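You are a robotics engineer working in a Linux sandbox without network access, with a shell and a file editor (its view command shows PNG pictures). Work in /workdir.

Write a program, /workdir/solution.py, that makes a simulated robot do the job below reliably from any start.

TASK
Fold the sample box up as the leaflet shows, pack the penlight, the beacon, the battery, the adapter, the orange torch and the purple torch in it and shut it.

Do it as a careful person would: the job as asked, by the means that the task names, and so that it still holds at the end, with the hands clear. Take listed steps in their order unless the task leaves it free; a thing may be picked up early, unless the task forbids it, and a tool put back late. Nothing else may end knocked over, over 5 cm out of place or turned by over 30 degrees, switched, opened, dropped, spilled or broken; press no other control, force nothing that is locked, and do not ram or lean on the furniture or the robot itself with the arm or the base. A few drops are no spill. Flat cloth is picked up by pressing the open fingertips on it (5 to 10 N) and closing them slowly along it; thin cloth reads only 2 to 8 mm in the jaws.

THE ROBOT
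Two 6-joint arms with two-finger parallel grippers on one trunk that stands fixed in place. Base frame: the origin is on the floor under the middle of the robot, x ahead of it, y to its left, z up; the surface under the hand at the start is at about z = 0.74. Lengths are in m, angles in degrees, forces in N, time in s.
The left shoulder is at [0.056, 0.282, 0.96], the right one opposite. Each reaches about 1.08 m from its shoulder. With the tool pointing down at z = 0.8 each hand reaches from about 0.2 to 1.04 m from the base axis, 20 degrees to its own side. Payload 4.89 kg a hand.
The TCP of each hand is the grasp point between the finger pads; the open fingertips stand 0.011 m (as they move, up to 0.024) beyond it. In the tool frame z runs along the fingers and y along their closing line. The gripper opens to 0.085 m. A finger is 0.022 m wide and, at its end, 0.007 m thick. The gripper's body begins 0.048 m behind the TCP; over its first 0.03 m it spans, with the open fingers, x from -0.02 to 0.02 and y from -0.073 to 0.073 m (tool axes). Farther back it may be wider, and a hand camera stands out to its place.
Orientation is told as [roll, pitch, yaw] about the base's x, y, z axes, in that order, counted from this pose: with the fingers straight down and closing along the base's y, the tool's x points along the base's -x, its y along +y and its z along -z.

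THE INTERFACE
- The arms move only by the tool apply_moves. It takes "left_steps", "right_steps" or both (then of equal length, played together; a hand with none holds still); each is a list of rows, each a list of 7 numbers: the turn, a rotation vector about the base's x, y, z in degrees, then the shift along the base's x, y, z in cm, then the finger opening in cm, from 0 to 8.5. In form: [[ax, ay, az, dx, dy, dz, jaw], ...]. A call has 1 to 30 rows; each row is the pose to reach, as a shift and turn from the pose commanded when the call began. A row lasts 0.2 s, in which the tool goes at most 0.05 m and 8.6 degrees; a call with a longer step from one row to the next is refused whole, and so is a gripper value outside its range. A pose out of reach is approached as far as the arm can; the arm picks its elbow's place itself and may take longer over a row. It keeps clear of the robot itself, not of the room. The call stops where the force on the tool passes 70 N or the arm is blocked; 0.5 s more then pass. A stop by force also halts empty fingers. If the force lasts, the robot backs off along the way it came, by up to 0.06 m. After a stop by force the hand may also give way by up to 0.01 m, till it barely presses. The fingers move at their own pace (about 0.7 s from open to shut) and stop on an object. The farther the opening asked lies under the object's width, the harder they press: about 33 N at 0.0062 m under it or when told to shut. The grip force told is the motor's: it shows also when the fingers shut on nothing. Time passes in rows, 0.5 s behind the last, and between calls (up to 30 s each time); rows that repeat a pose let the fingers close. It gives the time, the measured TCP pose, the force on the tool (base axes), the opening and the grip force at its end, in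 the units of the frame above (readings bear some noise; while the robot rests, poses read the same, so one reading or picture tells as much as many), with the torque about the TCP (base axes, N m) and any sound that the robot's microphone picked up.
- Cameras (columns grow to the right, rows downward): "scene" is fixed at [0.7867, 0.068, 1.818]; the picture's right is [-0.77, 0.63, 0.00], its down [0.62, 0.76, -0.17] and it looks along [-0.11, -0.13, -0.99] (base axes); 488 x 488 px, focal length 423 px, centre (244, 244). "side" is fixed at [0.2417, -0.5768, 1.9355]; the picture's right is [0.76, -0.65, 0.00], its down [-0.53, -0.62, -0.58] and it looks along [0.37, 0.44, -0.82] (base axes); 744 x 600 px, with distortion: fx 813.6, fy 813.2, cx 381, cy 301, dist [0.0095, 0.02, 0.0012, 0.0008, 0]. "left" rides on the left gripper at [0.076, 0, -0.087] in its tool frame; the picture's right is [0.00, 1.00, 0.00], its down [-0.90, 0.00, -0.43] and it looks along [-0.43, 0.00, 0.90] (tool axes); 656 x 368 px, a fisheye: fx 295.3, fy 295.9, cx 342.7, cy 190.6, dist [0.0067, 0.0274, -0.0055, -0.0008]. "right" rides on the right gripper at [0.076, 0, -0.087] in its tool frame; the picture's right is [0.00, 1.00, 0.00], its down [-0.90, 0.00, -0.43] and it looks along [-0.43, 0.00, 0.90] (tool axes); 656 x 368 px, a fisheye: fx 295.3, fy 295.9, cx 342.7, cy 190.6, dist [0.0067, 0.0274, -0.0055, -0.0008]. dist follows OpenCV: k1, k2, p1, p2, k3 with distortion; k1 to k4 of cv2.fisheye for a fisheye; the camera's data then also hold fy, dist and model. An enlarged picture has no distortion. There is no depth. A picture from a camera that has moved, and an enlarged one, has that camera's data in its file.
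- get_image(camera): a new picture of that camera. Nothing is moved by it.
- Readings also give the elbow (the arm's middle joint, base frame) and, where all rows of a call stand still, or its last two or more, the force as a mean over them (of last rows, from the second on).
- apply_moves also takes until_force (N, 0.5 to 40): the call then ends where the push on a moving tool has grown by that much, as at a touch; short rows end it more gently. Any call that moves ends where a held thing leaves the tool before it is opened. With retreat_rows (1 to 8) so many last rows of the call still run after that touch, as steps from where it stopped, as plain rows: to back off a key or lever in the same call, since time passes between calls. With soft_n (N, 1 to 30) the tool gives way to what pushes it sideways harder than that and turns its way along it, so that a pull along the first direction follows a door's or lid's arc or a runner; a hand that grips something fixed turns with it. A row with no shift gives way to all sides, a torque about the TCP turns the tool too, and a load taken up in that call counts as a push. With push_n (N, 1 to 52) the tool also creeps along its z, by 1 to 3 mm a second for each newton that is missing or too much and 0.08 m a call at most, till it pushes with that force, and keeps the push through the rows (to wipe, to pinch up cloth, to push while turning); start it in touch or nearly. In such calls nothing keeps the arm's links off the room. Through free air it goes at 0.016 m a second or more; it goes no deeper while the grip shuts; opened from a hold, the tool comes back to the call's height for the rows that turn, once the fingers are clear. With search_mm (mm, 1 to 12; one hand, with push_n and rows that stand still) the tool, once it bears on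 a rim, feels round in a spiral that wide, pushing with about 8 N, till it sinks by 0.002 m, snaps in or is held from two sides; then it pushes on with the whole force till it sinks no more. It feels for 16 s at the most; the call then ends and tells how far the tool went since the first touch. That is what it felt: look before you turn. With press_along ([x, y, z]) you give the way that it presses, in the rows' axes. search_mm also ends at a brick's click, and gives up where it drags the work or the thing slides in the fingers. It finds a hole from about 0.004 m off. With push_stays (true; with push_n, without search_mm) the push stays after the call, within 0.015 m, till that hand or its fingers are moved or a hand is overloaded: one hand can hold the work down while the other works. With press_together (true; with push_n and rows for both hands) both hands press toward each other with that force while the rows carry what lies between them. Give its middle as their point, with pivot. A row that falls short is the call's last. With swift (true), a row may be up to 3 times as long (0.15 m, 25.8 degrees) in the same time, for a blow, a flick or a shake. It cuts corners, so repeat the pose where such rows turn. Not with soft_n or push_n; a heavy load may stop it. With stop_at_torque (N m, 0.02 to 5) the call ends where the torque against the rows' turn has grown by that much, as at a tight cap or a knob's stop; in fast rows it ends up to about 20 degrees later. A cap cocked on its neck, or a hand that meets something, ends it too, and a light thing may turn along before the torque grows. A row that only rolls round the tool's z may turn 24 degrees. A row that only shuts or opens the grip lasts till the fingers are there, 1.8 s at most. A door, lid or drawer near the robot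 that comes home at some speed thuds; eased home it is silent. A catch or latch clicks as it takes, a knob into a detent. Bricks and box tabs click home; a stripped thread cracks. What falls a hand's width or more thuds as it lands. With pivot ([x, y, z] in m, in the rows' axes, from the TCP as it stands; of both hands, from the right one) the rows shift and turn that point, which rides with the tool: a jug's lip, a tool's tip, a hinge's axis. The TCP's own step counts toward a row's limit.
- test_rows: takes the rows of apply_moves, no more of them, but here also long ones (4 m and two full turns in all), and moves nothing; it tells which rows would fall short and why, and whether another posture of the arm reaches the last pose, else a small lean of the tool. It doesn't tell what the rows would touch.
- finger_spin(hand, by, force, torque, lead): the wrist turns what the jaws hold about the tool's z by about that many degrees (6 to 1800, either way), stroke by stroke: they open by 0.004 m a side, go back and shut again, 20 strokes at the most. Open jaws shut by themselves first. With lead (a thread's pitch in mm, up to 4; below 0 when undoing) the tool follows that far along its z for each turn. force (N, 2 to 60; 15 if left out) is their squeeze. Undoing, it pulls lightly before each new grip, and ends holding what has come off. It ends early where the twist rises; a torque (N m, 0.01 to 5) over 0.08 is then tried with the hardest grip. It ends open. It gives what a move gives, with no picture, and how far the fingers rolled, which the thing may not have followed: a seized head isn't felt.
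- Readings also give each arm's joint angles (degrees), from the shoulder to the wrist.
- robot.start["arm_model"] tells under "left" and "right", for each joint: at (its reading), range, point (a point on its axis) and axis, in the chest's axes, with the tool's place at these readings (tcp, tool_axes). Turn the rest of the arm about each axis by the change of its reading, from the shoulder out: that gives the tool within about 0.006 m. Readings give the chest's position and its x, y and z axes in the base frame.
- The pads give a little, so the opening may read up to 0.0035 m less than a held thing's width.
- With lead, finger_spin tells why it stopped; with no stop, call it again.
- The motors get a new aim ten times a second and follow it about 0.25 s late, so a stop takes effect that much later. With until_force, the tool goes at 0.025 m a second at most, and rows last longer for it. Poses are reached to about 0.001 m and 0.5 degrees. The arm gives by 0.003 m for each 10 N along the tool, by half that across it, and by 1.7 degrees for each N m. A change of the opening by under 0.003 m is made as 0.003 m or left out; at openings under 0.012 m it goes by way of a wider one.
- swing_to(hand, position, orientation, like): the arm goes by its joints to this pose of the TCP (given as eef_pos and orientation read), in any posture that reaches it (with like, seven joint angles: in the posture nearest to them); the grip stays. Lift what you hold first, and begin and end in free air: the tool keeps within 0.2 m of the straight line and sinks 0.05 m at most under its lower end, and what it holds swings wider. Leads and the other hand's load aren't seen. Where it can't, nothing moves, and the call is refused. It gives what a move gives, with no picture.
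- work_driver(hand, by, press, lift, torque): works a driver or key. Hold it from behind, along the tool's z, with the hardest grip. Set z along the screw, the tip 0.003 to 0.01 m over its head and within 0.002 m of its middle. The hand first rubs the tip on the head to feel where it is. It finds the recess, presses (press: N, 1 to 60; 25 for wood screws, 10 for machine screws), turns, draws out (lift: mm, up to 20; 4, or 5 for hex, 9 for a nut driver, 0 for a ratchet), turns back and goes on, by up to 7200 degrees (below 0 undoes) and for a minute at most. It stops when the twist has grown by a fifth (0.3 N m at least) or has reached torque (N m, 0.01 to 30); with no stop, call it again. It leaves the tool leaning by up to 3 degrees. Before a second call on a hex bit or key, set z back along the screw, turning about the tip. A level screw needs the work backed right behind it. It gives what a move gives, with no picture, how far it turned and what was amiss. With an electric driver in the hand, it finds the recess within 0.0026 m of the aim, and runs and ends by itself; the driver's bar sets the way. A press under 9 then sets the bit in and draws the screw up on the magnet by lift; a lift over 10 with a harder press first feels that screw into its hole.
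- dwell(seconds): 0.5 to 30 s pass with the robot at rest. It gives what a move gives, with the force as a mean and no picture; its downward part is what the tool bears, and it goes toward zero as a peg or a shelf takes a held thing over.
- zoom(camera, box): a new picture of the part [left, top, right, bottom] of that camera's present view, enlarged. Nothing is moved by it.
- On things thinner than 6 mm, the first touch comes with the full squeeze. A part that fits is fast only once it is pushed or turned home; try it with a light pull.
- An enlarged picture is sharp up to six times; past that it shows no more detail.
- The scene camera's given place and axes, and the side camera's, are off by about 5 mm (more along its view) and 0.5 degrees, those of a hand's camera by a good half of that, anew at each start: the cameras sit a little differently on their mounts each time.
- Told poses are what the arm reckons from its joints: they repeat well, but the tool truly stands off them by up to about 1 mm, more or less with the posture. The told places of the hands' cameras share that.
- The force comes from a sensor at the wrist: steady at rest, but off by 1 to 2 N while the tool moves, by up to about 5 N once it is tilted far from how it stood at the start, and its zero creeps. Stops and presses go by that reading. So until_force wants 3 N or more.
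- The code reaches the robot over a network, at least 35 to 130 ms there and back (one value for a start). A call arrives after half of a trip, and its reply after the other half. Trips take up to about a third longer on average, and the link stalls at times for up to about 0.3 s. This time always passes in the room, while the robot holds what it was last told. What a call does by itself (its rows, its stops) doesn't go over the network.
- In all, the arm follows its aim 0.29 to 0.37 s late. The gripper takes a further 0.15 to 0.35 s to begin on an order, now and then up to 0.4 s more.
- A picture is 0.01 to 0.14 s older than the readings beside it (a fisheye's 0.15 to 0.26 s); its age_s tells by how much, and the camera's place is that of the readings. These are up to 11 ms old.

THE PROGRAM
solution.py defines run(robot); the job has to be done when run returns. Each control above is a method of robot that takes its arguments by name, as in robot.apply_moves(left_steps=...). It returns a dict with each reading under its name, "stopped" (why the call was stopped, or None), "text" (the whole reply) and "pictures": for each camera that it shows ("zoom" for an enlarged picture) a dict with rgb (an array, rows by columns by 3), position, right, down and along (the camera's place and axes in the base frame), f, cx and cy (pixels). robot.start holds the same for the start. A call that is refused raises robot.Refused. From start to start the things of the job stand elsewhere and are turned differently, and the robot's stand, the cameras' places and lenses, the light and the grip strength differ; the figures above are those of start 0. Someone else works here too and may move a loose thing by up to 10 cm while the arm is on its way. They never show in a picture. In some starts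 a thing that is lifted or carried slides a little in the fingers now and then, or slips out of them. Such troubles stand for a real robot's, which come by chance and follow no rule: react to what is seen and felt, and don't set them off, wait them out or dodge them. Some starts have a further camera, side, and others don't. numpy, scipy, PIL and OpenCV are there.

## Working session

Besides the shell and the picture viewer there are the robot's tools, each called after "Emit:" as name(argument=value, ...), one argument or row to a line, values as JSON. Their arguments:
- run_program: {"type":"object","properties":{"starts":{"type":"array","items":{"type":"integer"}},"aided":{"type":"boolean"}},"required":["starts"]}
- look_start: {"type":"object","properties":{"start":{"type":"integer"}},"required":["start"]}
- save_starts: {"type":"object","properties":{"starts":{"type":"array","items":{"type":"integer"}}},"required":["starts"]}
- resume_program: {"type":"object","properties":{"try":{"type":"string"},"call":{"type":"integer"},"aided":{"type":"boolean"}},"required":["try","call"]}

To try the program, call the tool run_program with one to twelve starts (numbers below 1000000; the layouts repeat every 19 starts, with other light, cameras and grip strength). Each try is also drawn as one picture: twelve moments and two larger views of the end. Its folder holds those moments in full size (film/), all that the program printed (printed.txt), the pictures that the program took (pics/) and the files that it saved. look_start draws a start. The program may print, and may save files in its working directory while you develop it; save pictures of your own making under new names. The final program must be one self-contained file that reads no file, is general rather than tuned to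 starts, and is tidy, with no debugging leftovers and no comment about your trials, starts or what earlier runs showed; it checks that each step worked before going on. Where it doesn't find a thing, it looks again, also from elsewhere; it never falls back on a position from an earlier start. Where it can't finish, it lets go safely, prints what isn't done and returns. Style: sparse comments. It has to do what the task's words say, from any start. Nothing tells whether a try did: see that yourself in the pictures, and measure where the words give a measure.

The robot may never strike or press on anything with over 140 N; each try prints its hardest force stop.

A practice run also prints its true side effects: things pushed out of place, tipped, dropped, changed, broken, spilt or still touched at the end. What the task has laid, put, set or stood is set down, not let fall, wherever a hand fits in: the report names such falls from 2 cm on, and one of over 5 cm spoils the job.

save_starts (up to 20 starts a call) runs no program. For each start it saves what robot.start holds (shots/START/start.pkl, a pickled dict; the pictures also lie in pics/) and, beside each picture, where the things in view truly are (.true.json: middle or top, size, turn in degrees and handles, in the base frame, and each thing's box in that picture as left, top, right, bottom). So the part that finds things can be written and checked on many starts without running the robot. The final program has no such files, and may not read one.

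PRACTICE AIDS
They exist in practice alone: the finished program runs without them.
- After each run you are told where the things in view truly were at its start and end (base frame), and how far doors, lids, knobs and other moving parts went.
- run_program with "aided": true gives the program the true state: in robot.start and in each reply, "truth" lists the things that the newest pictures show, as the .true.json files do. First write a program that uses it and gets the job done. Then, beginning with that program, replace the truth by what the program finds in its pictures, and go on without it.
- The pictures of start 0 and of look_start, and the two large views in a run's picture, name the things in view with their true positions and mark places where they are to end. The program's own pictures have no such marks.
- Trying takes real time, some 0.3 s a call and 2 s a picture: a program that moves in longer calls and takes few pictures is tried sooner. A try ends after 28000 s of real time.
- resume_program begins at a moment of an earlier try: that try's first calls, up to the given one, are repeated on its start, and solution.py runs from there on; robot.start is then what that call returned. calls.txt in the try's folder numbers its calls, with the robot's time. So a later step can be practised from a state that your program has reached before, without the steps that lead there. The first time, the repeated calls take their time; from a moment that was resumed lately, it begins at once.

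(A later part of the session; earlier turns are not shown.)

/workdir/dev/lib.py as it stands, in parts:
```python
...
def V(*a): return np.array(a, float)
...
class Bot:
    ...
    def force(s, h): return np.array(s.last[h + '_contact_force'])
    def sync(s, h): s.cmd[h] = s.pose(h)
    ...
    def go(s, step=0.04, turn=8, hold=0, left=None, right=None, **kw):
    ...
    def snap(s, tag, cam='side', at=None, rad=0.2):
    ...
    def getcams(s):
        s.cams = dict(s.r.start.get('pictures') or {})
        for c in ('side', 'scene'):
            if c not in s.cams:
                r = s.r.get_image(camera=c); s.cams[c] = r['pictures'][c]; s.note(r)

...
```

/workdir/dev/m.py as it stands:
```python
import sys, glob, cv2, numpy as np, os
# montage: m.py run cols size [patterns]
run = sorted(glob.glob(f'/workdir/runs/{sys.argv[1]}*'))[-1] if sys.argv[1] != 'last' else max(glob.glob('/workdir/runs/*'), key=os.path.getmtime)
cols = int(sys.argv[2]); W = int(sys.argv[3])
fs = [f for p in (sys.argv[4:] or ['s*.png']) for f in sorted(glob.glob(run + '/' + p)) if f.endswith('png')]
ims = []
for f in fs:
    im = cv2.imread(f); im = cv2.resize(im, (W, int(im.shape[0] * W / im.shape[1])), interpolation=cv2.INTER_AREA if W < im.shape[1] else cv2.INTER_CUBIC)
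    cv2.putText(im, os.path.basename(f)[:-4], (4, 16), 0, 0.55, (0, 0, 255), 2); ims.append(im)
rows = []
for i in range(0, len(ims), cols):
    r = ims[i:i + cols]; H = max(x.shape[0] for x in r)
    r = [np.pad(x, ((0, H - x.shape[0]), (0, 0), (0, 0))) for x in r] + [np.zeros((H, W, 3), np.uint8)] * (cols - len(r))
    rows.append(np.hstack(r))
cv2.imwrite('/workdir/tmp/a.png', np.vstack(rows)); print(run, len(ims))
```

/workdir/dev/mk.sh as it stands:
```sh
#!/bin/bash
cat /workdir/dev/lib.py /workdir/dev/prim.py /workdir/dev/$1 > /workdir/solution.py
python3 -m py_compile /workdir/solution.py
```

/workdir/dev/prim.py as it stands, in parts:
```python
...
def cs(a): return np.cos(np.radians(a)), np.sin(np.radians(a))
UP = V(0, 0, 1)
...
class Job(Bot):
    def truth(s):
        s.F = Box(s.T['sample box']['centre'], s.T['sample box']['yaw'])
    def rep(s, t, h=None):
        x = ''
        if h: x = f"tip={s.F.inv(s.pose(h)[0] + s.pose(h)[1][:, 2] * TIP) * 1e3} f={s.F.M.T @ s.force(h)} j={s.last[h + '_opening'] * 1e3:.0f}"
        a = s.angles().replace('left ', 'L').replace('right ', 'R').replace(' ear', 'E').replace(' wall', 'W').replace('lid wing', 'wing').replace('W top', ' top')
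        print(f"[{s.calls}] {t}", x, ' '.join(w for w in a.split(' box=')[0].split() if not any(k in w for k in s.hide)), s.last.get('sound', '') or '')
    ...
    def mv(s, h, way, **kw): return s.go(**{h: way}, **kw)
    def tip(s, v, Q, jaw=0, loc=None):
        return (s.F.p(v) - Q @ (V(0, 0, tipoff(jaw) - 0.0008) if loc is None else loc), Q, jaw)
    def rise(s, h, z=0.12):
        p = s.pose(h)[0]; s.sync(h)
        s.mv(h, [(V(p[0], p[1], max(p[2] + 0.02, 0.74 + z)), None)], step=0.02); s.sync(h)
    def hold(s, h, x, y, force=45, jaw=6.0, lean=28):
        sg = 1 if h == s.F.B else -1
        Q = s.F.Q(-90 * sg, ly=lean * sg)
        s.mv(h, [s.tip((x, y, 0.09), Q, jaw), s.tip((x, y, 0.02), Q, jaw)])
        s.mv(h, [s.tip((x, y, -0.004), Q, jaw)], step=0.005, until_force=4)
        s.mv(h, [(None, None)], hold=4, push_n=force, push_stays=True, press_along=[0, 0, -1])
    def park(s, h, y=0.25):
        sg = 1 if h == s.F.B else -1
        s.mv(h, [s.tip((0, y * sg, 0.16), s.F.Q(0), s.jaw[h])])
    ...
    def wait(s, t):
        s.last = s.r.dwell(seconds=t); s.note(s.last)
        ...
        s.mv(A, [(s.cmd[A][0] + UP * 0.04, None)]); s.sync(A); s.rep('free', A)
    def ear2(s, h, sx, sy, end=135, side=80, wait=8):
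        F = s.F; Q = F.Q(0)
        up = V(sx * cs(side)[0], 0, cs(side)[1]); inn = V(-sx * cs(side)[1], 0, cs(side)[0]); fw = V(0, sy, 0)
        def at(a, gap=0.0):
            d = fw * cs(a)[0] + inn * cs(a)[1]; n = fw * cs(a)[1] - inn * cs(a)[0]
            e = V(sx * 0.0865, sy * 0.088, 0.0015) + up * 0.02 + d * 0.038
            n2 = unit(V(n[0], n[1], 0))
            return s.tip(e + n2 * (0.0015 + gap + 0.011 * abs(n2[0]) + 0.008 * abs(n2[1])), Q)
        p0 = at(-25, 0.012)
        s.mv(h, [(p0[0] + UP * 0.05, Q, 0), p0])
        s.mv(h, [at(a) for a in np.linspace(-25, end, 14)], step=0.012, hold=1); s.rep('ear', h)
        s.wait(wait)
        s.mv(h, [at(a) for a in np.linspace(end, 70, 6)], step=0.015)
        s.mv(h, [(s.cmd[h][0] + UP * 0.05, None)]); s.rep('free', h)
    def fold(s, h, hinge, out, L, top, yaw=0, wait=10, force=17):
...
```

Emit:
resume_program(
  try="024_start1",
  call=112,
  aided=true,
)

```text
start 1: the program ran to its end; ended at 348 s after 45 calls; force stops 0; side effects: sample box lid is still touched; picture: runs/025_start1/film.png
truly, at the start (base frame, m): sample box middle [0.62, -0.182, 0.741], turned -5.0 degrees; penlight middle [0.651, 0.302, 0.749], turned -40.0 degrees; sample box inside top [0.62, -0.18, 0.743], turned -5.0 degrees; beacon middle [0.884, 0.322, 0.753], turned 3.0 degrees; battery middle [0.758, 0.243, 0.748], turned -129.0 degrees; adapter middle [0.814, -0.505, 0.751], turned -67.0 degrees; torch middle [0.543, -0.462, 0.751], turned -17.0 degrees; torch middle [0.645, -0.481, 0.751], turned -20.0 degrees; sample box lid flap middle [0.648, 0.151, 0.741], turned to 0.0 degrees (shut 90.0, open 0.0); sample box left lid wing middle [0.539, 0.056, 0.741], turned to 0.0 degrees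 (shut 90.0, open 0.0); sample box lid middle [0.639, 0.044, 0.741], turned to 0.0 degrees (shut 90.0, open 0.0); sample box inner wall middle [0.606, -0.353, 0.741], turned to 0.0 degrees (shut 90.0, open 0.0); sample box wall top middle [0.608, -0.326, 0.741], turned to -0.0 degrees (shut 90.0, open 0.0); sample box right lid wing middle [0.74, 0.039, 0.741], turned to 0.0 degrees (shut 90.0, open 0.0); sample box front wall middle [0.61, -0.298, 0.741], turned to -0.0 degrees (shut 90.0, open 0.0); sample box right front ear middle [0.721, -0.308, 0.741], turned to -0.0 degrees (shut 90.0, open 0.0)
truly, at the end (base frame, m): sample box middle [0.627, -0.185, 0.742], turned -6.0 degrees; penlight middle [0.651, 0.302, 0.749], turned -40.0 degrees; sample box inside top [0.627, -0.183, 0.743], turned -6.0 degrees; beacon middle [0.884, 0.322, 0.753], turned 3.0 degrees; battery middle [0.758, 0.243, 0.748], turned -129.0 degrees; adapter middle [0.814, -0.505, 0.751], turned -67.0 degrees; torch middle [0.543, -0.462, 0.751], turned -17.0 degrees; torch middle [0.645, -0.481, 0.751], turned -20.0 degrees; sample box lid middle [0.65, 0.041, 0.741], turned to 0.2 degrees (shut 90.0, open 0.0); sample box back wall middle [0.639, -0.069, 0.741], turned to -0.2 degrees (shut 90.0, open 0.0); sample box lid flap middle [0.659, 0.123, 0.761], turned to 100.8 degrees (shut 90.0, open 0.0); sample box left lid wing middle [0.57, 0.053, 0.76], turned to 92.0 degrees (shut 90.0, open 0.0); sample box left back ear middle [0.578, -0.086, 0.766], turned to 79.6 degrees (shut 90.0, open 0.0); sample box right lid wing middle [0.73, 0.036, 0.76], turned to 96.2 degrees (shut 90.0, open 0.0); sample box right back ear middle [0.696, -0.098, 0.766], turned to 78.7 degrees (shut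 90.0, open 0.0); sample box left side middle [0.541, -0.176, 0.766], turned to 90.3 degrees (shut 90.0, open 0.0)
truly, parts that move: sample box lid flap turns from 90 (shut) to 0 (open) degrees: 0 at the start, 0 to 168.5 on the way, 100.8 at the end; sample box left lid wing turns from 90 (shut) to 0 (open) degrees: 0 at the start, 0 to 154.3 on the way, 92 at the end; sample box lid turns from 90 (shut) to 0 (open) degrees: 0 at the start, -0.3 to 0.3 on the way, 0.2 at the end; sample box inner wall turns from 90 (shut) to 0 (open) degrees: 0 at the start, 0 to 108.3 on the way, 90.9 at the end; sample box wall top turns from 90 (shut) to 0 (open) degrees: -0 at the start, -0 to 98.3 on the way, 88.3 at the end; sample box right lid wing turns from 90 (shut) to 0 (open) degrees: 0 at the start, 0 to 161 on the way, 96.2 at the end; sample box front wall turns from 90 (shut) to 0 (open) degrees: -0 at the start, -0 to 90.5 on the way, 89.4 at the end; sample box right front ear turns from 90 (shut) to 0 (open) degrees: -0 at the start, -0 to -0 on the way, -0 at the end
[15] 90 tip=[ 93.6 254.4  27.7] f=[4.1 0.9 1.5] j=0 backW=-0 Lwing=0 lid=0 lid flap=0 Rwing=89 
[17] over tip=[ 62.8 254.4  13.7] f=[3.2 0.6 3. ] j=0 backW=-0 Lwing=0 lid=0 lid flap=0 Rwing=161 
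[19] free tip=[ 92.6 254.8  67.1] f=[ 0.  -0.2 -0.4] j=0 backW=-0 Lwing=0 lid=0 lid flap=0 Rwing=96 
[27] 90 tip=[-92.1 254.2  27. ] f=[-3.8 -2.2  0.5] j=0 backW=-0 Lwing=85 lid=0 lid flap=0 Rwing=96 
[29] over tip=[-62.8 254.8  15.3] f=[-4.1 -1.2  2.6] j=0 backW=-0 Lwing=154 lid=0 lid flap=0 Rwing=96 
[31] free tip=[-93.9 255.7  68.7] f=[-0.3 -0.4 -1. ] j=0 backW=-0 Lwing=92 lid=0 lid flap=0 Rwing=96 
[40] 90 tip=[ -0.7 324.3  23.8] f=[-2.2  5.   2.3] j=0 backW=-0 Lwing=92 lid=0 lid flap=94 Rwing=96 
[42] over tip=[  0.1 291.4  10.5] f=[-0.2 -0.   2. ] j=0 backW=-0 Lwing=92 lid=0 lid flap=168 Rwing=96 
[44] free tip=[ -0.4 328.8  69.1] f=[-0.1 -0.2 -0.6] j=0 backW=-0 Lwing=92 lid=0 lid flap=101 Rwing=96
```

```bash
cd /workdir
tail -1 runs/025_start1/calls.txt
cat >> dev/prim.py <<'EOF'
    def clamp(s):
        F = s.F; A = F.A; Q = F.Q(0)
        s.mv(A, [s.tip((0, -0.088, 0.10), Q, 3.0), s.tip((0, -0.088, 0.02), Q, 3.0)])
        s.mv(A, [(None, None, 0)], hold=4); s.rep('clamp', A)
    def lift(s, top=60, flap=95):
        F = s.F; B = F.B
        def at(a, jaw):
            c, n = cs(a); t = V(0, c, n); up = V(0, -n, c); lean = a * 0.75
            e = V(0, 0.0916, 0.0015) + 0.222 * t + 0.014 * V(0, -cs(lean)[1], cs(lean)[0])
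            return s.tip(e, F.Q(0, ly=-lean), jaw)
        p = at(0, 4.5)
        s.mv(B, [(p[0] + UP * 0.06, p[1], 4.5), p]); s.mv(B, [at(0, 0)], hold=4); s.rep('grip', B)
        s.mv(B, [at(a, 0) for a in range(5, top + 1, 5)], step=0.02, hold=1); s.rep('lift', B)
        s.mv(B, [at(a, 0) for a in range(top - 5, top // 2 - 1, -5)], step=0.02, hold=1); s.rep('down', B)
        s.mv(B, [(None, None, 5.0)], hold=4); p, Q = s.cmd[B]
        s.mv(B, [(p - Q[:, 2] * 0.05, Q)]); s.rep('free', B)
    def lidpose(s, th, d=0.148, lean=None):
        F = s.F
        if lean is None: lean = np.interp(th, (100, 160), (35, 0))
        ax = V(0, cs(lean)[1], cs(lean)[0]); e = V(0, cs(lean)[0], -cs(lean)[1])
        ray = lambda a: V(0, *cs(a)); n = V(0, cs(th)[1], -cs(th)[0])
        H = V(0, 0.0916, 0.0015) + 0.049 * ray(min(th, 90))
        if th < 90 - lean: c = H + 0.173 * ray(th) - (0.173 - d) * ax + 0.0125 * e
        else: c = H + d * ray(th) + n * (0.0015 + 0.011 * abs(e @ n))
        return s.tip(c, F.Q(-90, ly=lean))
EOF
cat > dev/e10.py <<'EOF'
def run(robot):
    j = Job(robot); j.getcams(); j.truth(); F = j.F; A, B = F.A, F.B; s = j
    j.hide = ("E", "side", "front", "inner", "top")
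    s.rise(A); s.truth(); F = s.F
    s.clamp(); s.lift()
    s.snap('a', 'side', F.p((0, 0.1, 0.08)), 0.22)
    p = s.lidpose(20)
    s.mv(B, [(s.cmd[B][0] + F.M @ V(0, 0.08, 0), None, 0), (p[0] + F.M @ V(0, 0.06, 0.08), p[1], 0), (p[0] + F.M @ V(0, 0.03, -0.01), p[1], 0)]); s.rep('behind', B)
    s.mv(B, [s.lidpose(a) for a in range(20, 61, 5)], step=0.02); s.rep('60', B)
    s.mv(B, [s.lidpose(a) for a in range(65, 111, 5)], step=0.02); s.rep('110', B)
    s.snap('b', 'side', F.p((0, 0.05, 0.1)), 0.22)
    s.mv(A, [(None, None, 3.0)], hold=3); s.rise(A, 0.1); s.rep('let go', B)
    Q = F.Q(90, ly=-40)
    s.mv(A, [s.tip((0, -0.14, 0.08), Q), s.tip((0, -0.11, 0.03), Q), s.tip((0, -0.1025, 0.025), Q)])
    for th in (120, 130, 140, 150, 160, 166, 172, 180):
        s.mv(B, [s.lidpose(th, d=np.interp(th, (110, 150), (0.148, 0.11)))], step=0.01); s.rep(th, B)
        if th in (130, 166): s.snap('c', 'side', F.p((0, 0.0, 0.06)), 0.16)
        if np.linalg.norm(s.force(B)) > 20: break
    s.mv(B, [s.lidpose(184, d=0.11)], step=0.003, until_force=15); s.rep('press', B)
    s.wait(10); s.snap('d', 'side', F.p((0, 0.0, 0.06)), 0.16)
    s.rise(B, 0.16); s.rep('off', B); s.snap('e', 'side', F.p((0, 0.0, 0.06)), 0.16)
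EOF
dev/mk.sh e10.py
```

```text
157 347.9 s zoom
```

Emit:
resume_program(
  try="025_start1",
  call=157,
  aided=true,
)

```text
start 1: the program ran to its end; ended at 412 s after 34 calls; force stops 0; side effects: none; picture: runs/026_start1/film.png
truly, at the start (base frame, m): sample box middle [0.62, -0.182, 0.741], turned -5.0 degrees; penlight middle [0.651, 0.302, 0.749], turned -40.0 degrees; sample box inside top [0.62, -0.18, 0.743], turned -5.0 degrees; beacon middle [0.884, 0.322, 0.753], turned 3.0 degrees; battery middle [0.758, 0.243, 0.748], turned -129.0 degrees; adapter middle [0.814, -0.505, 0.751], turned -67.0 degrees; torch middle [0.543, -0.462, 0.751], turned -17.0 degrees; torch middle [0.645, -0.481, 0.751], turned -20.0 degrees; sample box lid flap middle [0.648, 0.151, 0.741], turned to 0.0 degrees (shut 90.0, open 0.0); sample box left lid wing middle [0.539, 0.056, 0.741], turned to 0.0 degrees (shut 90.0, open 0.0); sample box lid middle [0.639, 0.044, 0.741], turned to 0.0 degrees (shut 90.0, open 0.0); sample box inner wall middle [0.606, -0.353, 0.741], turned to 0.0 degrees (shut 90.0, open 0.0); sample box wall top middle [0.608, -0.326, 0.741], turned to -0.0 degrees (shut 90.0, open 0.0); sample box right lid wing middle [0.74, 0.039, 0.741], turned to 0.0 degrees (shut 90.0, open 0.0); sample box front wall middle [0.61, -0.298, 0.741], turned to -0.0 degrees (shut 90.0, open 0.0); sample box right front ear middle [0.721, -0.308, 0.741], turned to -0.0 degrees (shut 90.0, open 0.0)
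truly, at the end (base frame, m): sample box middle [0.627, -0.185, 0.741], turned -6.0 degrees; penlight middle [0.651, 0.302, 0.749], turned -40.0 degrees; sample box inside top [0.627, -0.184, 0.743], turned -6.0 degrees; beacon middle [0.884, 0.322, 0.753], turned 3.0 degrees; battery middle [0.758, 0.243, 0.748], turned -129.0 degrees; adapter middle [0.814, -0.505, 0.751], turned -67.0 degrees; torch middle [0.543, -0.462, 0.751], turned -17.0 degrees; torch middle [0.645, -0.481, 0.751], turned -20.0 degrees; sample box wall top middle [0.618, -0.273, 0.791], turned to 87.5 degrees (shut 90.0, open 0.0); sample box front wall middle [0.618, -0.277, 0.766], turned to 89.4 degrees (shut 90.0, open 0.0); sample box inner wall middle [0.619, -0.269, 0.767], turned to 91.6 degrees (shut 90.0, open 0.0); sample box left front ear middle [0.561, -0.267, 0.766], turned to 89.6 degrees (shut 90.0, open 0.0); sample box left side middle [0.541, -0.176, 0.766], turned to 89.7 degrees (shut 90.0, open 0.0); sample box right side middle [0.713, -0.194, 0.766], turned to 89.4 degrees (shut 90.0, open 0.0); sample box left back ear middle [0.577, -0.086, 0.766], turned to 79.7 degrees (shut 90.0, open 0.0); sample box right back ear middle [0.696, -0.098, 0.766], turned to 78.8 degrees (shut 90.0, open 0.0)
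truly, parts that move: sample box lid flap turns from 90 (shut) to 0 (open) degrees: 0 at the start, 0 to 168.5 on the way, 100.9 at the end; sample box left lid wing turns from 90 (shut) to 0 (open) degrees: 0 at the start, 0 to 154.3 on the way, 92 at the end; sample box lid turns from 90 (shut) to 0 (open) degrees: 0 at the start, -0.3 to 47.3 on the way, 15.5 at the end; sample box inner wall turns from 90 (shut) to 0 (open) degrees: 0 at the start, 0 to 92.6 on the way, 91.6 at the end; sample box wall top turns from 90 (shut) to 0 (open) degrees: -0 at the start, -0 to 88.8 on the way, 87.5 at the end; sample box right lid wing turns from 90 (shut) to 0 (open) degrees: 0 at the start, 0 to 161 on the way, 96.2 at the end; sample box front wall turns from 90 (shut) to 0 (open) degrees: -0 at the start, -0 to 90.5 on the way, 89.4 at the end; sample box right front ear turns from 90 (shut) to 0 (open) degrees: -0 at the start, -0 to -0 on the way, -0 at the end
[5] clamp tip=[ -0.1 -87.9  19.1] f=[ 0.1  0.3 -0.3] j=10 lid=0 lid flap=101 Rwing=96 
[7] grip tip=[ -0.  313.3  16. ] f=[ 0.3  0.5 -0.9] j=3 Lwing=92 lid=0 lid flap=90 Rwing=96 
[8] lift tip=[ -0.2 193.3 203.4] f=[ 2.4 -0.4 -4.1] j=3 lid=47 lid flap=67 Rwing=96 
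[9] down tip=[  0.4 278.2 126.2] f=[ 0.5 -1.7 -1. ] j=3 Lwing=92 lid=24 lid flap=78 Rwing=96 
[11] free tip=[ -0.5 259.6 171.9] f=[ 0.   0.6 -0.4] j=50 Lwing=92 lid=15 lid flap=82 
[13] behind tip=[  0.1 326.   40.3] f=[ 0.1 -1.3 -0.9] j=0 lid=15 lid flap=82 Rwing=96 
[14] 60 tip=[  0.3 200.6 166.5] f=[-0.3 -0.4 -1.8] j=0 lid=16 lid flap=101 Rwing=96 
[15] 110 tip=[ -0.5  48.9 193.7] f=[ 0.2 -0.5 -1.1] j=0 backW=0 
[18] let go tip=[ -0.6  49.2 193.6] f=[ 0.5 -0.  -1.1] j=0 backW=0 
[20] 120 tip=[ -0.7  29.5 174.9] f=[ 0.1 -0.2 -0.9] j=0 backW=0 
[21] 130 tip=[ -1.   14.2 154.6] f=[ 0.  -0.2 -0.7] j=0 backW=0 
[23] 140 tip=[ -0.4   4.3 133.1] f=[ 0.3 -0.6  0.4] j=0  
[24] 150 tip=[ -0.2  -0.4 110.6] f=[ 0.2  0.2 -0.1] j=0  
[25] 160 tip=[ -0.6 -10.5  93.7] f=[ 0.1  0.5 -0.4] j=0  
[26] 166 tip=[ -0.2 -14.3  81.5] f=[-0.5  0.2  0.4] j=0  
[28] 172 tip=[ -0.5 -16.8  68.7] f=[ 0.4 -0.1  0.5] j=0  
[29] 180 tip=[  0.1 -18.7  53.2] f=[-0.6  0.2  0.3] j=0  
[30] press tip=[ -0.1 -18.7  45.5] f=[0.2 0.  0.3] j=0  
[33] off tip=[ -0.  -18.4 137. ] f=[-0.2 -0.4 -0.4] j=0
```

```bash
cd /workdir; python3 dev/m.py last 4 480 'film/*.png'
```

```text
/workdir/runs/026_start1 12
```

View /workdir/tmp/a.png

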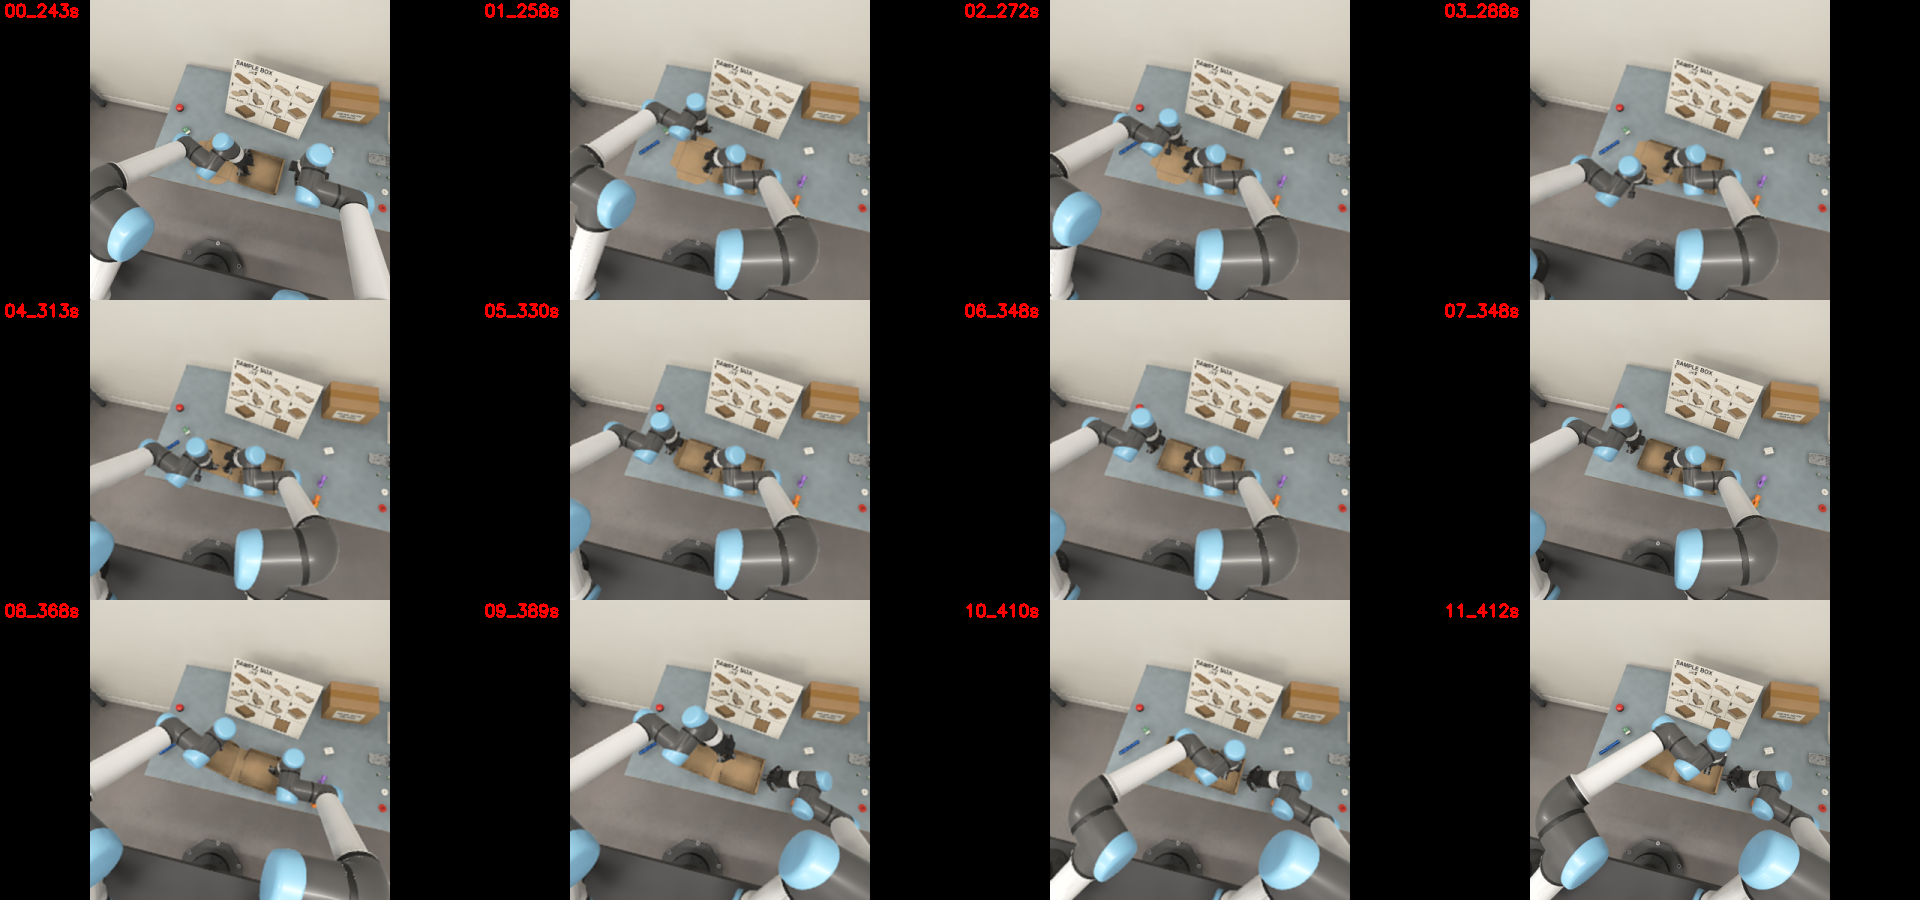

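```bash
cd /workdir
cat > dev/e10.py <<'EOF'
def run(robot):
    j = Job(robot); j.getcams(); j.truth(); F = j.F; A, B = F.A, F.B; s = j
    j.hide = ("E", "side", "front", "inner", "top")
    s.rise(A); s.truth(); F = s.F
    s.hold(A, 0, -0.02, force=20, jaw=4, lean=35); s.lift()
    s.snap('a', 'side', F.p((0, 0.1, 0.08)), 0.22)
    p = s.lidpose(20)
    s.mv(B, [(s.cmd[B][0] + F.M @ V(0, 0.08, 0), None, 0), (p[0] + F.M @ V(0, 0.06, 0.08), p[1], 0), (p[0] + F.M @ V(0, 0.03, -0.01), p[1], 0)]); s.rep('behind', B)
    s.mv(B, [s.lidpose(a) for a in range(20, 61, 5)], step=0.02); s.rep('60', B)
    s.mv(B, [s.lidpose(a) for a in range(65, 106, 5)], step=0.02); s.rep('105', B)
    s.snap('b', 'side', F.p((0, 0.05, 0.1)), 0.22)
    s.wait(10)
    s.mv(B, [s.lidpose(a) for a in range(100, 44, -5)], step=0.02); s.rep('back', B)
    s.snap('c', 'side', F.p((0, 0.05, 0.1)), 0.22); s.rep('back', B)
EOF
dev/mk.sh e10.py
```

```text
(no output)
```

Emit:
resume_program(
  try="025_start1",
  call=157,
  aided=true,
)

```text
start 1: the program ran to its end; ended at 397 s after 20 calls; force stops 0; side effects: sample box is still touched; picture: runs/027_start1/film.png
truly, at the start (base frame, m): sample box middle [0.62, -0.182, 0.741], turned -5.0 degrees; penlight middle [0.651, 0.302, 0.749], turned -40.0 degrees; sample box inside top [0.62, -0.18, 0.743], turned -5.0 degrees; beacon middle [0.884, 0.322, 0.753], turned 3.0 degrees; battery middle [0.758, 0.243, 0.748], turned -129.0 degrees; adapter middle [0.814, -0.505, 0.751], turned -67.0 degrees; torch middle [0.543, -0.462, 0.751], turned -17.0 degrees; torch middle [0.645, -0.481, 0.751], turned -20.0 degrees; sample box lid flap middle [0.648, 0.151, 0.741], turned to 0.0 degrees (shut 90.0,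 open 0.0); sample box left lid wing middle [0.539, 0.056, 0.741], turned to 0.0 degrees (shut 90.0, open 0.0); sample box lid middle [0.639, 0.044, 0.741], turned to 0.0 degrees (shut 90.0, open 0.0); sample box inner wall middle [0.606, -0.353, 0.741], turned to 0.0 degrees (shut 90.0, open 0.0); sample box wall top middle [0.608, -0.326, 0.741], turned to -0.0 degrees (shut 90.0, open 0.0); sample box right lid wing middle [0.74, 0.039, 0.741], turned to 0.0 degrees (shut 90.0, open 0.0); sample box front wall middle [0.61, -0.298, 0.741], turned to -0.0 degrees (shut 90.0, open 0.0); sample box right front ear middle [0.721, -0.308, 0.741], turned to -0.0 degrees (shut 90.0, open 0.0)
truly, at the end (base frame, m): sample box middle [0.627, -0.194, 0.741], turned -6.0 degrees; penlight middle [0.651, 0.302, 0.749], turned -40.0 degrees; sample box inside top [0.627, -0.193, 0.743], turned -6.0 degrees; beacon middle [0.884, 0.322, 0.753], turned 3.0 degrees; battery middle [0.758, 0.243, 0.748], turned -129.0 degrees; adapter middle [0.814, -0.505, 0.751], turned -67.0 degrees; torch middle [0.543, -0.462, 0.751], turned -17.0 degrees; torch middle [0.645, -0.481, 0.751], turned -20.0 degrees; sample box inner wall middle [0.618, -0.279, 0.767], turned to 91.1 degrees (shut 90.0, open 0.0); sample box lid flap middle [0.657, 0.094, 0.832], turned to 92.7 degrees (shut 90.0, open 0.0); sample box front wall middle [0.617, -0.286, 0.766], turned to 89.4 degrees (shut 90.0, open 0.0); sample box wall top middle [0.618, -0.282, 0.791], turned to 88.1 degrees (shut 90.0, open 0.0); sample box left front ear middle [0.56, -0.276, 0.766], turned to 89.6 degrees (shut 90.0, open 0.0); sample box right side middle [0.713, -0.203, 0.766], turned to 89.1 degrees (shut 90.0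, open 0.0); sample box left side middle [0.54, -0.185, 0.766], turned to 89.1 degrees (shut 90.0, open 0.0); sample box lid middle [0.649, 0.024, 0.779], turned to 21.3 degrees (shut 90.0, open 0.0)
truly, parts that move: sample box lid flap turns from 90 (shut) to 0 (open) degrees: 0 at the start, 0 to 100.8 on the way, 92.7 at the end; sample box left lid wing turns from 90 (shut) to 0 (open) degrees: 0 at the start, 0 to 92 on the way, 92 at the end; sample box lid turns from 90 (shut) to 0 (open) degrees: 0 at the start, -0.1 to 57.5 on the way, 21.3 at the end; sample box inner wall turns from 90 (shut) to 0 (open) degrees: 0 at the start, 0 to 91.1 on the way, 91.1 at the end; sample box wall top turns from 90 (shut) to 0 (open) degrees: -0 at the start, -0 to 88.3 on the way, 88.1 at the end; sample box right lid wing turns from 90 (shut) to 0 (open) degrees: 0 at the start, 0 to 96.2 on the way, 96.2 at the end; sample box front wall turns from 90 (shut) to 0 (open) degrees: -0 at the start, -0 to 89.4 on the way, 89.4 at the end; sample box right front ear turns from 90 (shut) to 0 (open) degrees: -0 at the start, -0 to -0 on the way, -0 at the end
[8] grip tip=[ -0.5 313.5  15.8] f=[0.7 1.2 2.4] j=3 lid=-0 lid flap=90 Rwing=96 
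[9] lift tip=[ -0.8 192.6 203.7] f=[ 1.7 -0.4 -5.4] j=3 lid=37 lid flap=68 Rwing=96 
[10] down tip=[ -0.2 276.7 126.6] f=[ 0.2 -5.1 -3.1] j=3 lid=15 lid flap=78 Rwing=96 
[12] free tip=[ -0.7 259.5 171.9] f=[-0.5  0.8  0.3] j=50 lid flap=82 
[14] behind tip=[ -0.3 326.2  40.5] f=[ 0.7 -0.5 -0.9] j=0 lid=10 lid flap=82 
[15] 60 tip=[ -0.5 200.7 167.1] f=[ 0.6  1.  -0.2] j=0 lid=58 lid flap=84 
[16] 105 tip=[ -0.5  61.6 196.3] f=[ 0.2 -0.4 -1.5] j=0  
[19] back tip=[ -0.3 245.1 131. ] f=[-0.9 -1.2 -1.5] j=0 lid=21 lid flap=93 
[20] back tip=[ -0.3 245.1 131. ] f=[-0.9 -1.2 -1.5] j=0 lid=21 lid flap=93
```

```bash
cd /workdir
sed -i 's/def ear2(s, h, sx, sy, end=135, side=80, wait=8):/def ear2(s, h, sx, sy, end=135, side=80, wait=8, start=-25):/; s/p0 = at(-25, 0.012)/p0 = at(start, 0.012)/; s/np.linspace(-25, end, 14)\]/np.linspace(start, end, 14)]/' dev/prim.py
python3 - <<'EOF'
s=open('/workdir/dev/e10.py').read()
s=s.replace("s.hold(A, 0, -0.02, force=20, jaw=4, lean=35); s.lift()","s.hold(A, 0, -0.03, force=20, jaw=4, lean=25); j.hide = ('side', 'front', 'inner', 'top'); s.park(B, 0.15)\n    for sx in (-1, 1): s.ear2(B, sx, 1, end=160, side=90, wait=10, start=70)\n    s.park(B, 0.3); s.lift()")
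s=s.replace("s.rep('60', B)","s.rep('60', B); s.snap('a', 'side', F.p((0, 0.1, 0.08)), 0.22)")
open('/workdir/dev/e10.py','w').write(s)
EOF
dev/mk.sh e10.py
```

```text
(no output)
```

Emit:
resume_program(
  try="025_start1",
  call=157,
  aided=true,
)

```text
start 1: the program ran to its end; ended at 439 s after 33 calls; force stops 0; side effects: sample box is still touched; sample box lid is still touched; picture: runs/028_start1/film.png
truly, at the start (base frame, m): sample box middle [0.62, -0.182, 0.741], turned -5.0 degrees; penlight middle [0.651, 0.302, 0.749], turned -40.0 degrees; sample box inside top [0.62, -0.18, 0.743], turned -5.0 degrees; beacon middle [0.884, 0.322, 0.753], turned 3.0 degrees; battery middle [0.758, 0.243, 0.748], turned -129.0 degrees; adapter middle [0.814, -0.505, 0.751], turned -67.0 degrees; torch middle [0.543, -0.462, 0.751], turned -17.0 degrees; torch middle [0.645, -0.481, 0.751], turned -20.0 degrees; sample box lid flap middle [0.648, 0.151, 0.741], turned to 0.0 degrees (shut 90.0, open 0.0); sample box left lid wing middle [0.539, 0.056, 0.741], turned to 0.0 degrees (shut 90.0, open 0.0); sample box lid middle [0.639, 0.044, 0.741], turned to 0.0 degrees (shut 90.0, open 0.0); sample box inner wall middle [0.606, -0.353, 0.741], turned to 0.0 degrees (shut 90.0, open 0.0); sample box wall top middle [0.608, -0.326, 0.741], turned to -0.0 degrees (shut 90.0, open 0.0); sample box right lid wing middle [0.74, 0.039, 0.741], turned to 0.0 degrees (shut 90.0, open 0.0); sample box front wall middle [0.61, -0.298, 0.741], turned to -0.0 degrees (shut 90.0, open 0.0); sample box right front ear middle [0.721, -0.308, 0.741], turned to -0.0 degrees (shut 90.0, open 0.0)
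truly, at the end (base frame, m): sample box middle [0.627, -0.185, 0.741], turned -6.0 degrees; penlight middle [0.651, 0.302, 0.749], turned -40.0 degrees; sample box inside top [0.628, -0.183, 0.743], turned -6.0 degrees; beacon middle [0.884, 0.322, 0.753], turned 3.0 degrees; battery middle [0.758, 0.243, 0.748], turned -129.0 degrees; adapter middle [0.814, -0.505, 0.751], turned -67.0 degrees; torch middle [0.543, -0.462, 0.751], turned -17.0 degrees; torch middle [0.645, -0.481, 0.751], turned -20.0 degrees; sample box lid flap middle [0.651, 0.05, 0.914], turned to 83.5 degrees (shut 90.0, open 0.0); sample box front wall middle [0.618, -0.276, 0.766], turned to 89.4 degrees (shut 90.0, open 0.0); sample box wall top middle [0.619, -0.273, 0.791], turned to 88.2 degrees (shut 90.0, open 0.0); sample box lid middle [0.646, 0.002, 0.837], turned to 0.5 degrees (shut 90.0, open 0.0); sample box right side middle [0.713, -0.194, 0.766], turned to 90.0 degrees (shut 90.0, open 0.0); sample box left side middle [0.541, -0.176, 0.766], turned to 90.2 degrees (shut 90.0, open 0.0); sample box right lid wing middle [0.725, -0.018, 0.853], turned to 96.1 degrees (shut 90.0, open 0.0); sample box left lid wing middle [0.564, -0.001, 0.853], turned to 91.9 degrees (shut 90.0, open 0.0)
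truly, parts that move: sample box lid flap turns from 90 (shut) to 0 (open) degrees: 0 at the start, 0 to 100.8 on the way, 83.5 at the end; sample box left lid wing turns from 90 (shut) to 0 (open) degrees: 0 at the start, 0 to 92 on the way, 91.9 at the end; sample box lid turns from 90 (shut) to 0 (open) degrees: 0 at the start, -1.4 to 14.4 on the way, 0.5 at the end; sample box inner wall turns from 90 (shut) to 0 (open) degrees: 0 at the start, 0 to 90.9 on the way, 90.9 at the end; sample box wall top turns from 90 (shut) to 0 (open) degrees: -0 at the start, -0 to 88.3 on the way, 88.2 at the end; sample box right lid wing turns from 90 (shut) to 0 (open) degrees: 0 at the start, 0 to 96.2 on the way, 96.1 at the end; sample box front wall turns from 90 (shut) to 0 (open) degrees: -0 at the start, -0 to 89.4 on the way, 89.4 at the end; sample box right front ear turns from 90 (shut) to 0 (open) degrees: -0 at the start, -0 to -0 on the way, -0 at the end
[9] ear tip=[-59.9  57.3  22.1] f=[ 0.5 -0.1 -0.5] j=0 backW=0 LbackE=158 RbackE=79 
[12] free tip=[-55.4 112.8  71. ] f=[-1.   0.3 -0.8] j=0 backW=0 LbackE=95 RbackE=79 
[14] ear tip=[59.5 57.4 21.3] f=[-0.7  0.4 -0.4] j=0 backW=0 LbackE=95 RbackE=159 
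[17] free tip=[ 55.1 113.   71.7] f=[ 0.4  0.4 -0.1] j=0 backW=0 LbackE=95 RbackE=95 
[20] grip tip=[  0.  313.5  16.4] f=[-0.   1.  -0.3] j=3 lid=-0 lid flap=90 Rwing=96 
[21] lift tip=[ -0.8 192.9 203.5] f=[ 2.3 -0.8 -2.4] j=3 lid=10 lid flap=73 Rwing=96 
[22] down tip=[  0.3 277.6 126.6] f=[ 1.7  0.9 -0.1] j=3 lid=3 lid flap=82 Rwing=96 
[24] free tip=[ -0.3 259.  172.6] f=[ 0.   0.8 -0.4] j=50 LbackE=95 lid flap=84 RbackE=95 
[26] behind tip=[ -0.5 325.6  40. ] f=[-0.  -0.6 -1.7] j=0 lid=-1 lid flap=84 RbackE=95 
[27] 60 tip=[ -0.4 200.6 165.9] f=[-0.7  0.  -2.5] j=0 lid=10 lid flap=84 Rwing=96 
[29] 105 tip=[ -0.4  61.8 196.4] f=[-0.2  1.4 -1.6] j=0 lid=14 lid flap=84 Rwing=96 
[32] back tip=[ -0.6 244.2 131.3] f=[ 0.1 -0.8 -1.6] j=0 lid=0 lid flap=84 Rwing=96 
[33] back tip=[ -0.6 244.2 131.3] f=[ 0.1 -0.8 -1.6] j=0 lid=0 lid flap=84 Rwing=96
```

```bash
cd /workdir
tail -1 runs/028_start1/calls.txt
cat > dev/e11.py <<'EOF'
def run(robot):
    j = Job(robot); j.getcams(); j.truth(); F = j.F; A, B = F.A, F.B; s = j
    j.hide = ("side", "front", "inner", "top")
    s.mv(B, [s.lidpose(a) for a in range(50, 101, 5)], step=0.02); s.rep('100', B)
    s.sync(A); p, Q = s.cmd[A]
    s.mv(A, [(p + F.M @ V(0, 0.0, 0.07), Q, None)], step=0.02); s.sync(A)
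    Q = F.Q(90, ly=-40)
    def corner(y, z): return s.tip((0, y - 0.011 * cs(40)[0], z - 0.011 * cs(40)[1]), Q)
    s.mv(A, [corner(-0.12, 0.09), corner(-0.11, 0.04), corner(-0.0935, 0.04)]); s.rep('brace', B)
    for th in (115, 125, 132, 140, 150, 163):
        s.mv(B, [s.lidpose(th, d=np.interp(th, (100, 150), (0.148, 0.09)))], step=0.01); s.rep((th, s.T['sample box']['centre']), B)
        if th in (132, 163): s.snap('c', 'side', F.p((0, 0.0, 0.06)), 0.16)
        if np.linalg.norm(s.force(B)) > 20: return
    s.mv(A, [corner(-0.105, 0.045), corner(-0.105, 0.074), corner(-0.0765, 0.074)], step=0.008); s.rep(('flap', s.T['sample box']['centre']), A)
    s.go(**{B: [s.lidpose(171, d=0.09)], A: [corner(-0.080, 0.074)]}, step=0.003); s.rep('in', B)
    s.snap('d', 'side', F.p((0, 0.0, 0.06)), 0.16)
    s.mv(A, [corner(-0.13, 0.09)])
    s.mv(B, [s.lidpose(186, d=0.09)], step=0.003, until_force=15); s.rep('press', B)
    s.wait(10); s.snap('e', 'side', F.p((0, 0.0, 0.06)), 0.16); s.rep('press', B)
    s.rise(B, 0.16); s.rep('off', B); s.snap('f', 'side', F.p((0, 0.0, 0.06)), 0.16); s.rep('off', B)
EOF
dev/mk.sh e11.py
```

```text
190 438.7 s zoom
```

Emit:
resume_program(
  try="028_start1",
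  call=190,
  aided=true,
)

```text
start 1: the program ran to its end; ended at 473 s after 22 calls; force stops 0; side effects: none; picture: runs/029_start1/film.png
truly, at the start (base frame, m): sample box middle [0.62, -0.182, 0.741], turned -5.0 degrees; penlight middle [0.651, 0.302, 0.749], turned -40.0 degrees; sample box inside top [0.62, -0.18, 0.743], turned -5.0 degrees; beacon middle [0.884, 0.322, 0.753], turned 3.0 degrees; battery middle [0.758, 0.243, 0.748], turned -129.0 degrees; adapter middle [0.814, -0.505, 0.751], turned -67.0 degrees; torch middle [0.543, -0.462, 0.751], turned -17.0 degrees; torch middle [0.645, -0.481, 0.751], turned -20.0 degrees; sample box lid flap middle [0.648, 0.151, 0.741], turned to 0.0 degrees (shut 90.0, open 0.0); sample box left lid wing middle [0.539, 0.056, 0.741], turned to 0.0 degrees (shut 90.0, open 0.0); sample box lid middle [0.639, 0.044, 0.741], turned to 0.0 degrees (shut 90.0, open 0.0); sample box inner wall middle [0.606, -0.353, 0.741], turned to 0.0 degrees (shut 90.0, open 0.0); sample box wall top middle [0.608, -0.326, 0.741], turned to -0.0 degrees (shut 90.0, open 0.0); sample box right lid wing middle [0.74, 0.039, 0.741], turned to 0.0 degrees (shut 90.0, open 0.0); sample box front wall middle [0.61, -0.298, 0.741], turned to -0.0 degrees (shut 90.0, open 0.0); sample box right front ear middle [0.721, -0.308, 0.741], turned to -0.0 degrees (shut 90.0, open 0.0)
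truly, at the end (base frame, m): sample box middle [0.6, -0.424, 0.741], turned -7.0 degrees; penlight middle [0.651, 0.302, 0.749], turned -40.0 degrees; sample box inside top [0.6, -0.422, 0.743], turned -7.0 degrees; beacon middle [0.884, 0.322, 0.753], turned 3.0 degrees; battery middle [0.758, 0.243, 0.748], turned -129.0 degrees; adapter middle [0.814, -0.505, 0.751], turned -67.0 degrees; torch middle [0.536, -0.527, 0.751], turned 0.0 degrees; torch middle [0.639, -0.539, 0.751], turned 0.0 degrees; sample box lid flap middle [0.632, -0.15, 0.862], turned to 99.3 degrees (shut 90.0, open 0.0); sample box back wall middle [0.613, -0.312, 0.754], turned to 29.8 degrees (shut 90.0, open 0.0); sample box right back ear middle [0.668, -0.345, 0.766], turned to 94.6 degrees (shut 90.0, open 0.0); sample box left back ear middle [0.551, -0.332, 0.766], turned to 94.3 degrees (shut 90.0, open 0.0); sample box lid middle [0.624, -0.214, 0.806], turned to -2.4 degrees (shut 90.0, open 0.0); sample box right lid wing middle [0.703, -0.229, 0.824], turned to 96.1 degrees (shut 90.0, open 0.0); sample box left lid wing middle [0.543, -0.211, 0.824], turned to 91.9 degrees (shut 90.0, open 0.0); sample box right side middle [0.686, -0.434, 0.766], turned to 90.0 degrees (shut 90.0, open 0.0)
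truly, parts that move: sample box lid flap turns from 90 (shut) to 0 (open) degrees: 0 at the start, 0 to 119.9 on the way, 99.3 at the end; sample box left lid wing turns from 90 (shut) to 0 (open) degrees: 0 at the start, 0 to 92 on the way, 91.9 at the end; sample box lid turns from 90 (shut) to 0 (open) degrees: 0 at the start, -2.5 to 14.4 on the way, -2.4 at the end; sample box inner wall turns from 90 (shut) to 0 (open) degrees: 0 at the start, 0 to 90.9 on the way, 90.9 at the end; sample box wall top turns from 90 (shut) to 0 (open) degrees: -0 at the start, -0 to 88.3 on the way, 88.2 at the end; sample box right lid wing turns from 90 (shut) to 0 (open) degrees: 0 at the start, 0 to 96.2 on the way, 96.1 at the end; sample box front wall turns from 90 (shut) to 0 (open) degrees: -0 at the start, -0 to 89.4 on the way, 89.4 at the end; sample box right front ear turns from 90 (shut) to 0 (open) degrees: -0 at the start, -0 to -0 on the way, -0 at the end
[3] 100 tip=[  0.   74.9 198.1] f=[-0.3  0.2 -1.7] j=0 Lwing=92 lid=9 lid flap=84 Rwing=96 
[5] brace tip=[  0.4  74.9 197.8] f=[-0.2  0.3 -2.2] j=0 backW=53 LbackE=94 lid flap=90 RbackE=95 
[6] (115, [0.607, -0.365, 0.741]) tip=[  0.7  43.8 172.6] f=[-0.9 -0.1 -0.5] j=0 backW=44 LbackE=94 lid=1 lid flap=108 RbackE=95 Rwing=96 
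[7] (125, [0.602, -0.397, 0.741]) tip=[  0.7  29.3 152.2] f=[-0.5  0.  -0.2] j=0 backW=38 LbackE=94 Lwing=92 lid=-0 lid flap=118 RbackE=95 Rwing=96 
[8] (132, [0.6, -0.416, 0.741]) tip=[  0.1  23.1 137.4] f=[0.2 0.2 0.4] j=0 backW=33 LbackE=94 Lwing=92 lid=-1 lid flap=120 RbackE=95 Rwing=96 
[10] (140, [0.6, -0.423, 0.751]) tip=[  0.9  18.  120.6] f=[-0.7 -0.4 -0.3] j=0 backW=30 LbackE=94 Lwing=92 lid=-1 lid flap=112 RbackE=95 Rwing=96 
[11] (150, [0.6, -0.424, 0.748]) tip=[  0.4  16.3 100.6] f=[-1.  -1.  -0.4] j=0 backW=30 LbackE=94 Lwing=92 lid=-2 lid flap=100 RbackE=95 Rwing=96 
[12] (163, [0.6, -0.424, 0.746]) tip=[ 0.9  6.9 81.2] f=[ 0.  -0.1  0.6] j=0 backW=29 LbackE=94 Lwing=92 lid=-2 lid flap=99 RbackE=95 Rwing=96 
[14] ('flap', [0.6, -0.424, 0.746]) tip=[ -0.1 -84.2  66.7] f=[1.9 0.3 0.6] j=0 backW=29 LbackE=94 Lwing=92 lid=-2 lid flap=99 RbackE=95 Rwing=96 
[15] in tip=[ 0.8  3.2 67.4] f=[-0.4  0.7  0.1] j=0 backW=29 LbackE=94 Lwing=92 lid=-2 lid flap=99 RbackE=95 Rwing=96 
[18] press tip=[ 0.2  2.3 43.5] f=[-0.1 -0.7  0.3] j=0 backW=29 LbackE=94 Lwing=92 lid=-2 lid flap=99 RbackE=95 Rwing=96 
[20] press tip=[ 0.2  2.3 43.6] f=[-0.  -0.6  0.8] j=0 backW=29 LbackE=94 Lwing=92 lid=-2 lid flap=99 RbackE=95 Rwing=96 
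[21] off tip=[  0.4   1.6 136.5] f=[ 0.4 -0.6 -0.3] j=0 backW=30 LbackE=94 Lwing=92 lid=-2 lid flap=99 RbackE=95 Rwing=96 
[22] off tip=[  0.4   1.6 136.5] f=[ 0.4 -0.6 -0.3] j=0 backW=30 LbackE=94 Lwing=92 lid=-2 lid flap=99 RbackE=95 Rwing=96
```

```bash
cd /workdir
cat > dev/e11.py <<'EOF'
def run(robot):
    j = Job(robot); j.getcams(); j.truth(); F = j.F; A, B = F.A, F.B; s = j
    j.hide = ("side", "front", "inner", "top")
    s.sync(A); p, Q = s.cmd[A]
    s.mv(A, [(p + F.M @ V(0, 0.0, 0.07), Q, None)], step=0.02); s.sync(A)
    L = 18; Q = F.Q(90, ly=-L)
    def corner(y, z): return s.tip((0, y - 0.011 * cs(L)[0], z - 0.011 * cs(L)[1]), Q)
    s.mv(A, [corner(-0.081, 0.09), corner(-0.081, 0.065)])
    s.mv(A, [corner(-0.081, 0.045)], step=0.004, until_force=4)
    s.mv(A, [(None, None)], hold=4, push_n=20, push_stays=True, press_along=[0, 0, -1]); s.rep('hold', A)
    s.mv(B, [s.lidpose(a) for a in range(50, 101, 5)], step=0.02); s.rep('100', B)
    for th in (115, 125, 132, 140, 150, 160, 166, 171):
        s.mv(B, [s.lidpose(th, d=np.interp(th, (100, 150), (0.148, 0.09)), lean=np.interp(th, (100, 160), (35, 15)))], step=0.01); s.rep((th, s.T['sample box']['centre'][1]), B)
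        if th in (132, 160, 171): s.snap('c', 'side', F.p((0, 0.0, 0.06)), 0.16)
        if np.linalg.norm(s.force(B)) > 20: return
    s.sync(A); s.mv(A, [corner(-0.09, 0.065), corner(-0.13, 0.09)], step=0.01)
    s.mv(B, [s.lidpose(186, d=0.09, lean=15)], step=0.003, until_force=15); s.rep('press', B)
    s.wait(10); s.snap('e', 'side', F.p((0, 0.0, 0.06)), 0.16); s.rep('press', B)
    s.rise(B, 0.16); s.rep('off', B); s.snap('f', 'side', F.p((0, 0.0, 0.06)), 0.16); s.rep('off', B)
EOF
dev/mk.sh e11.py
```

```text
(no output)
```

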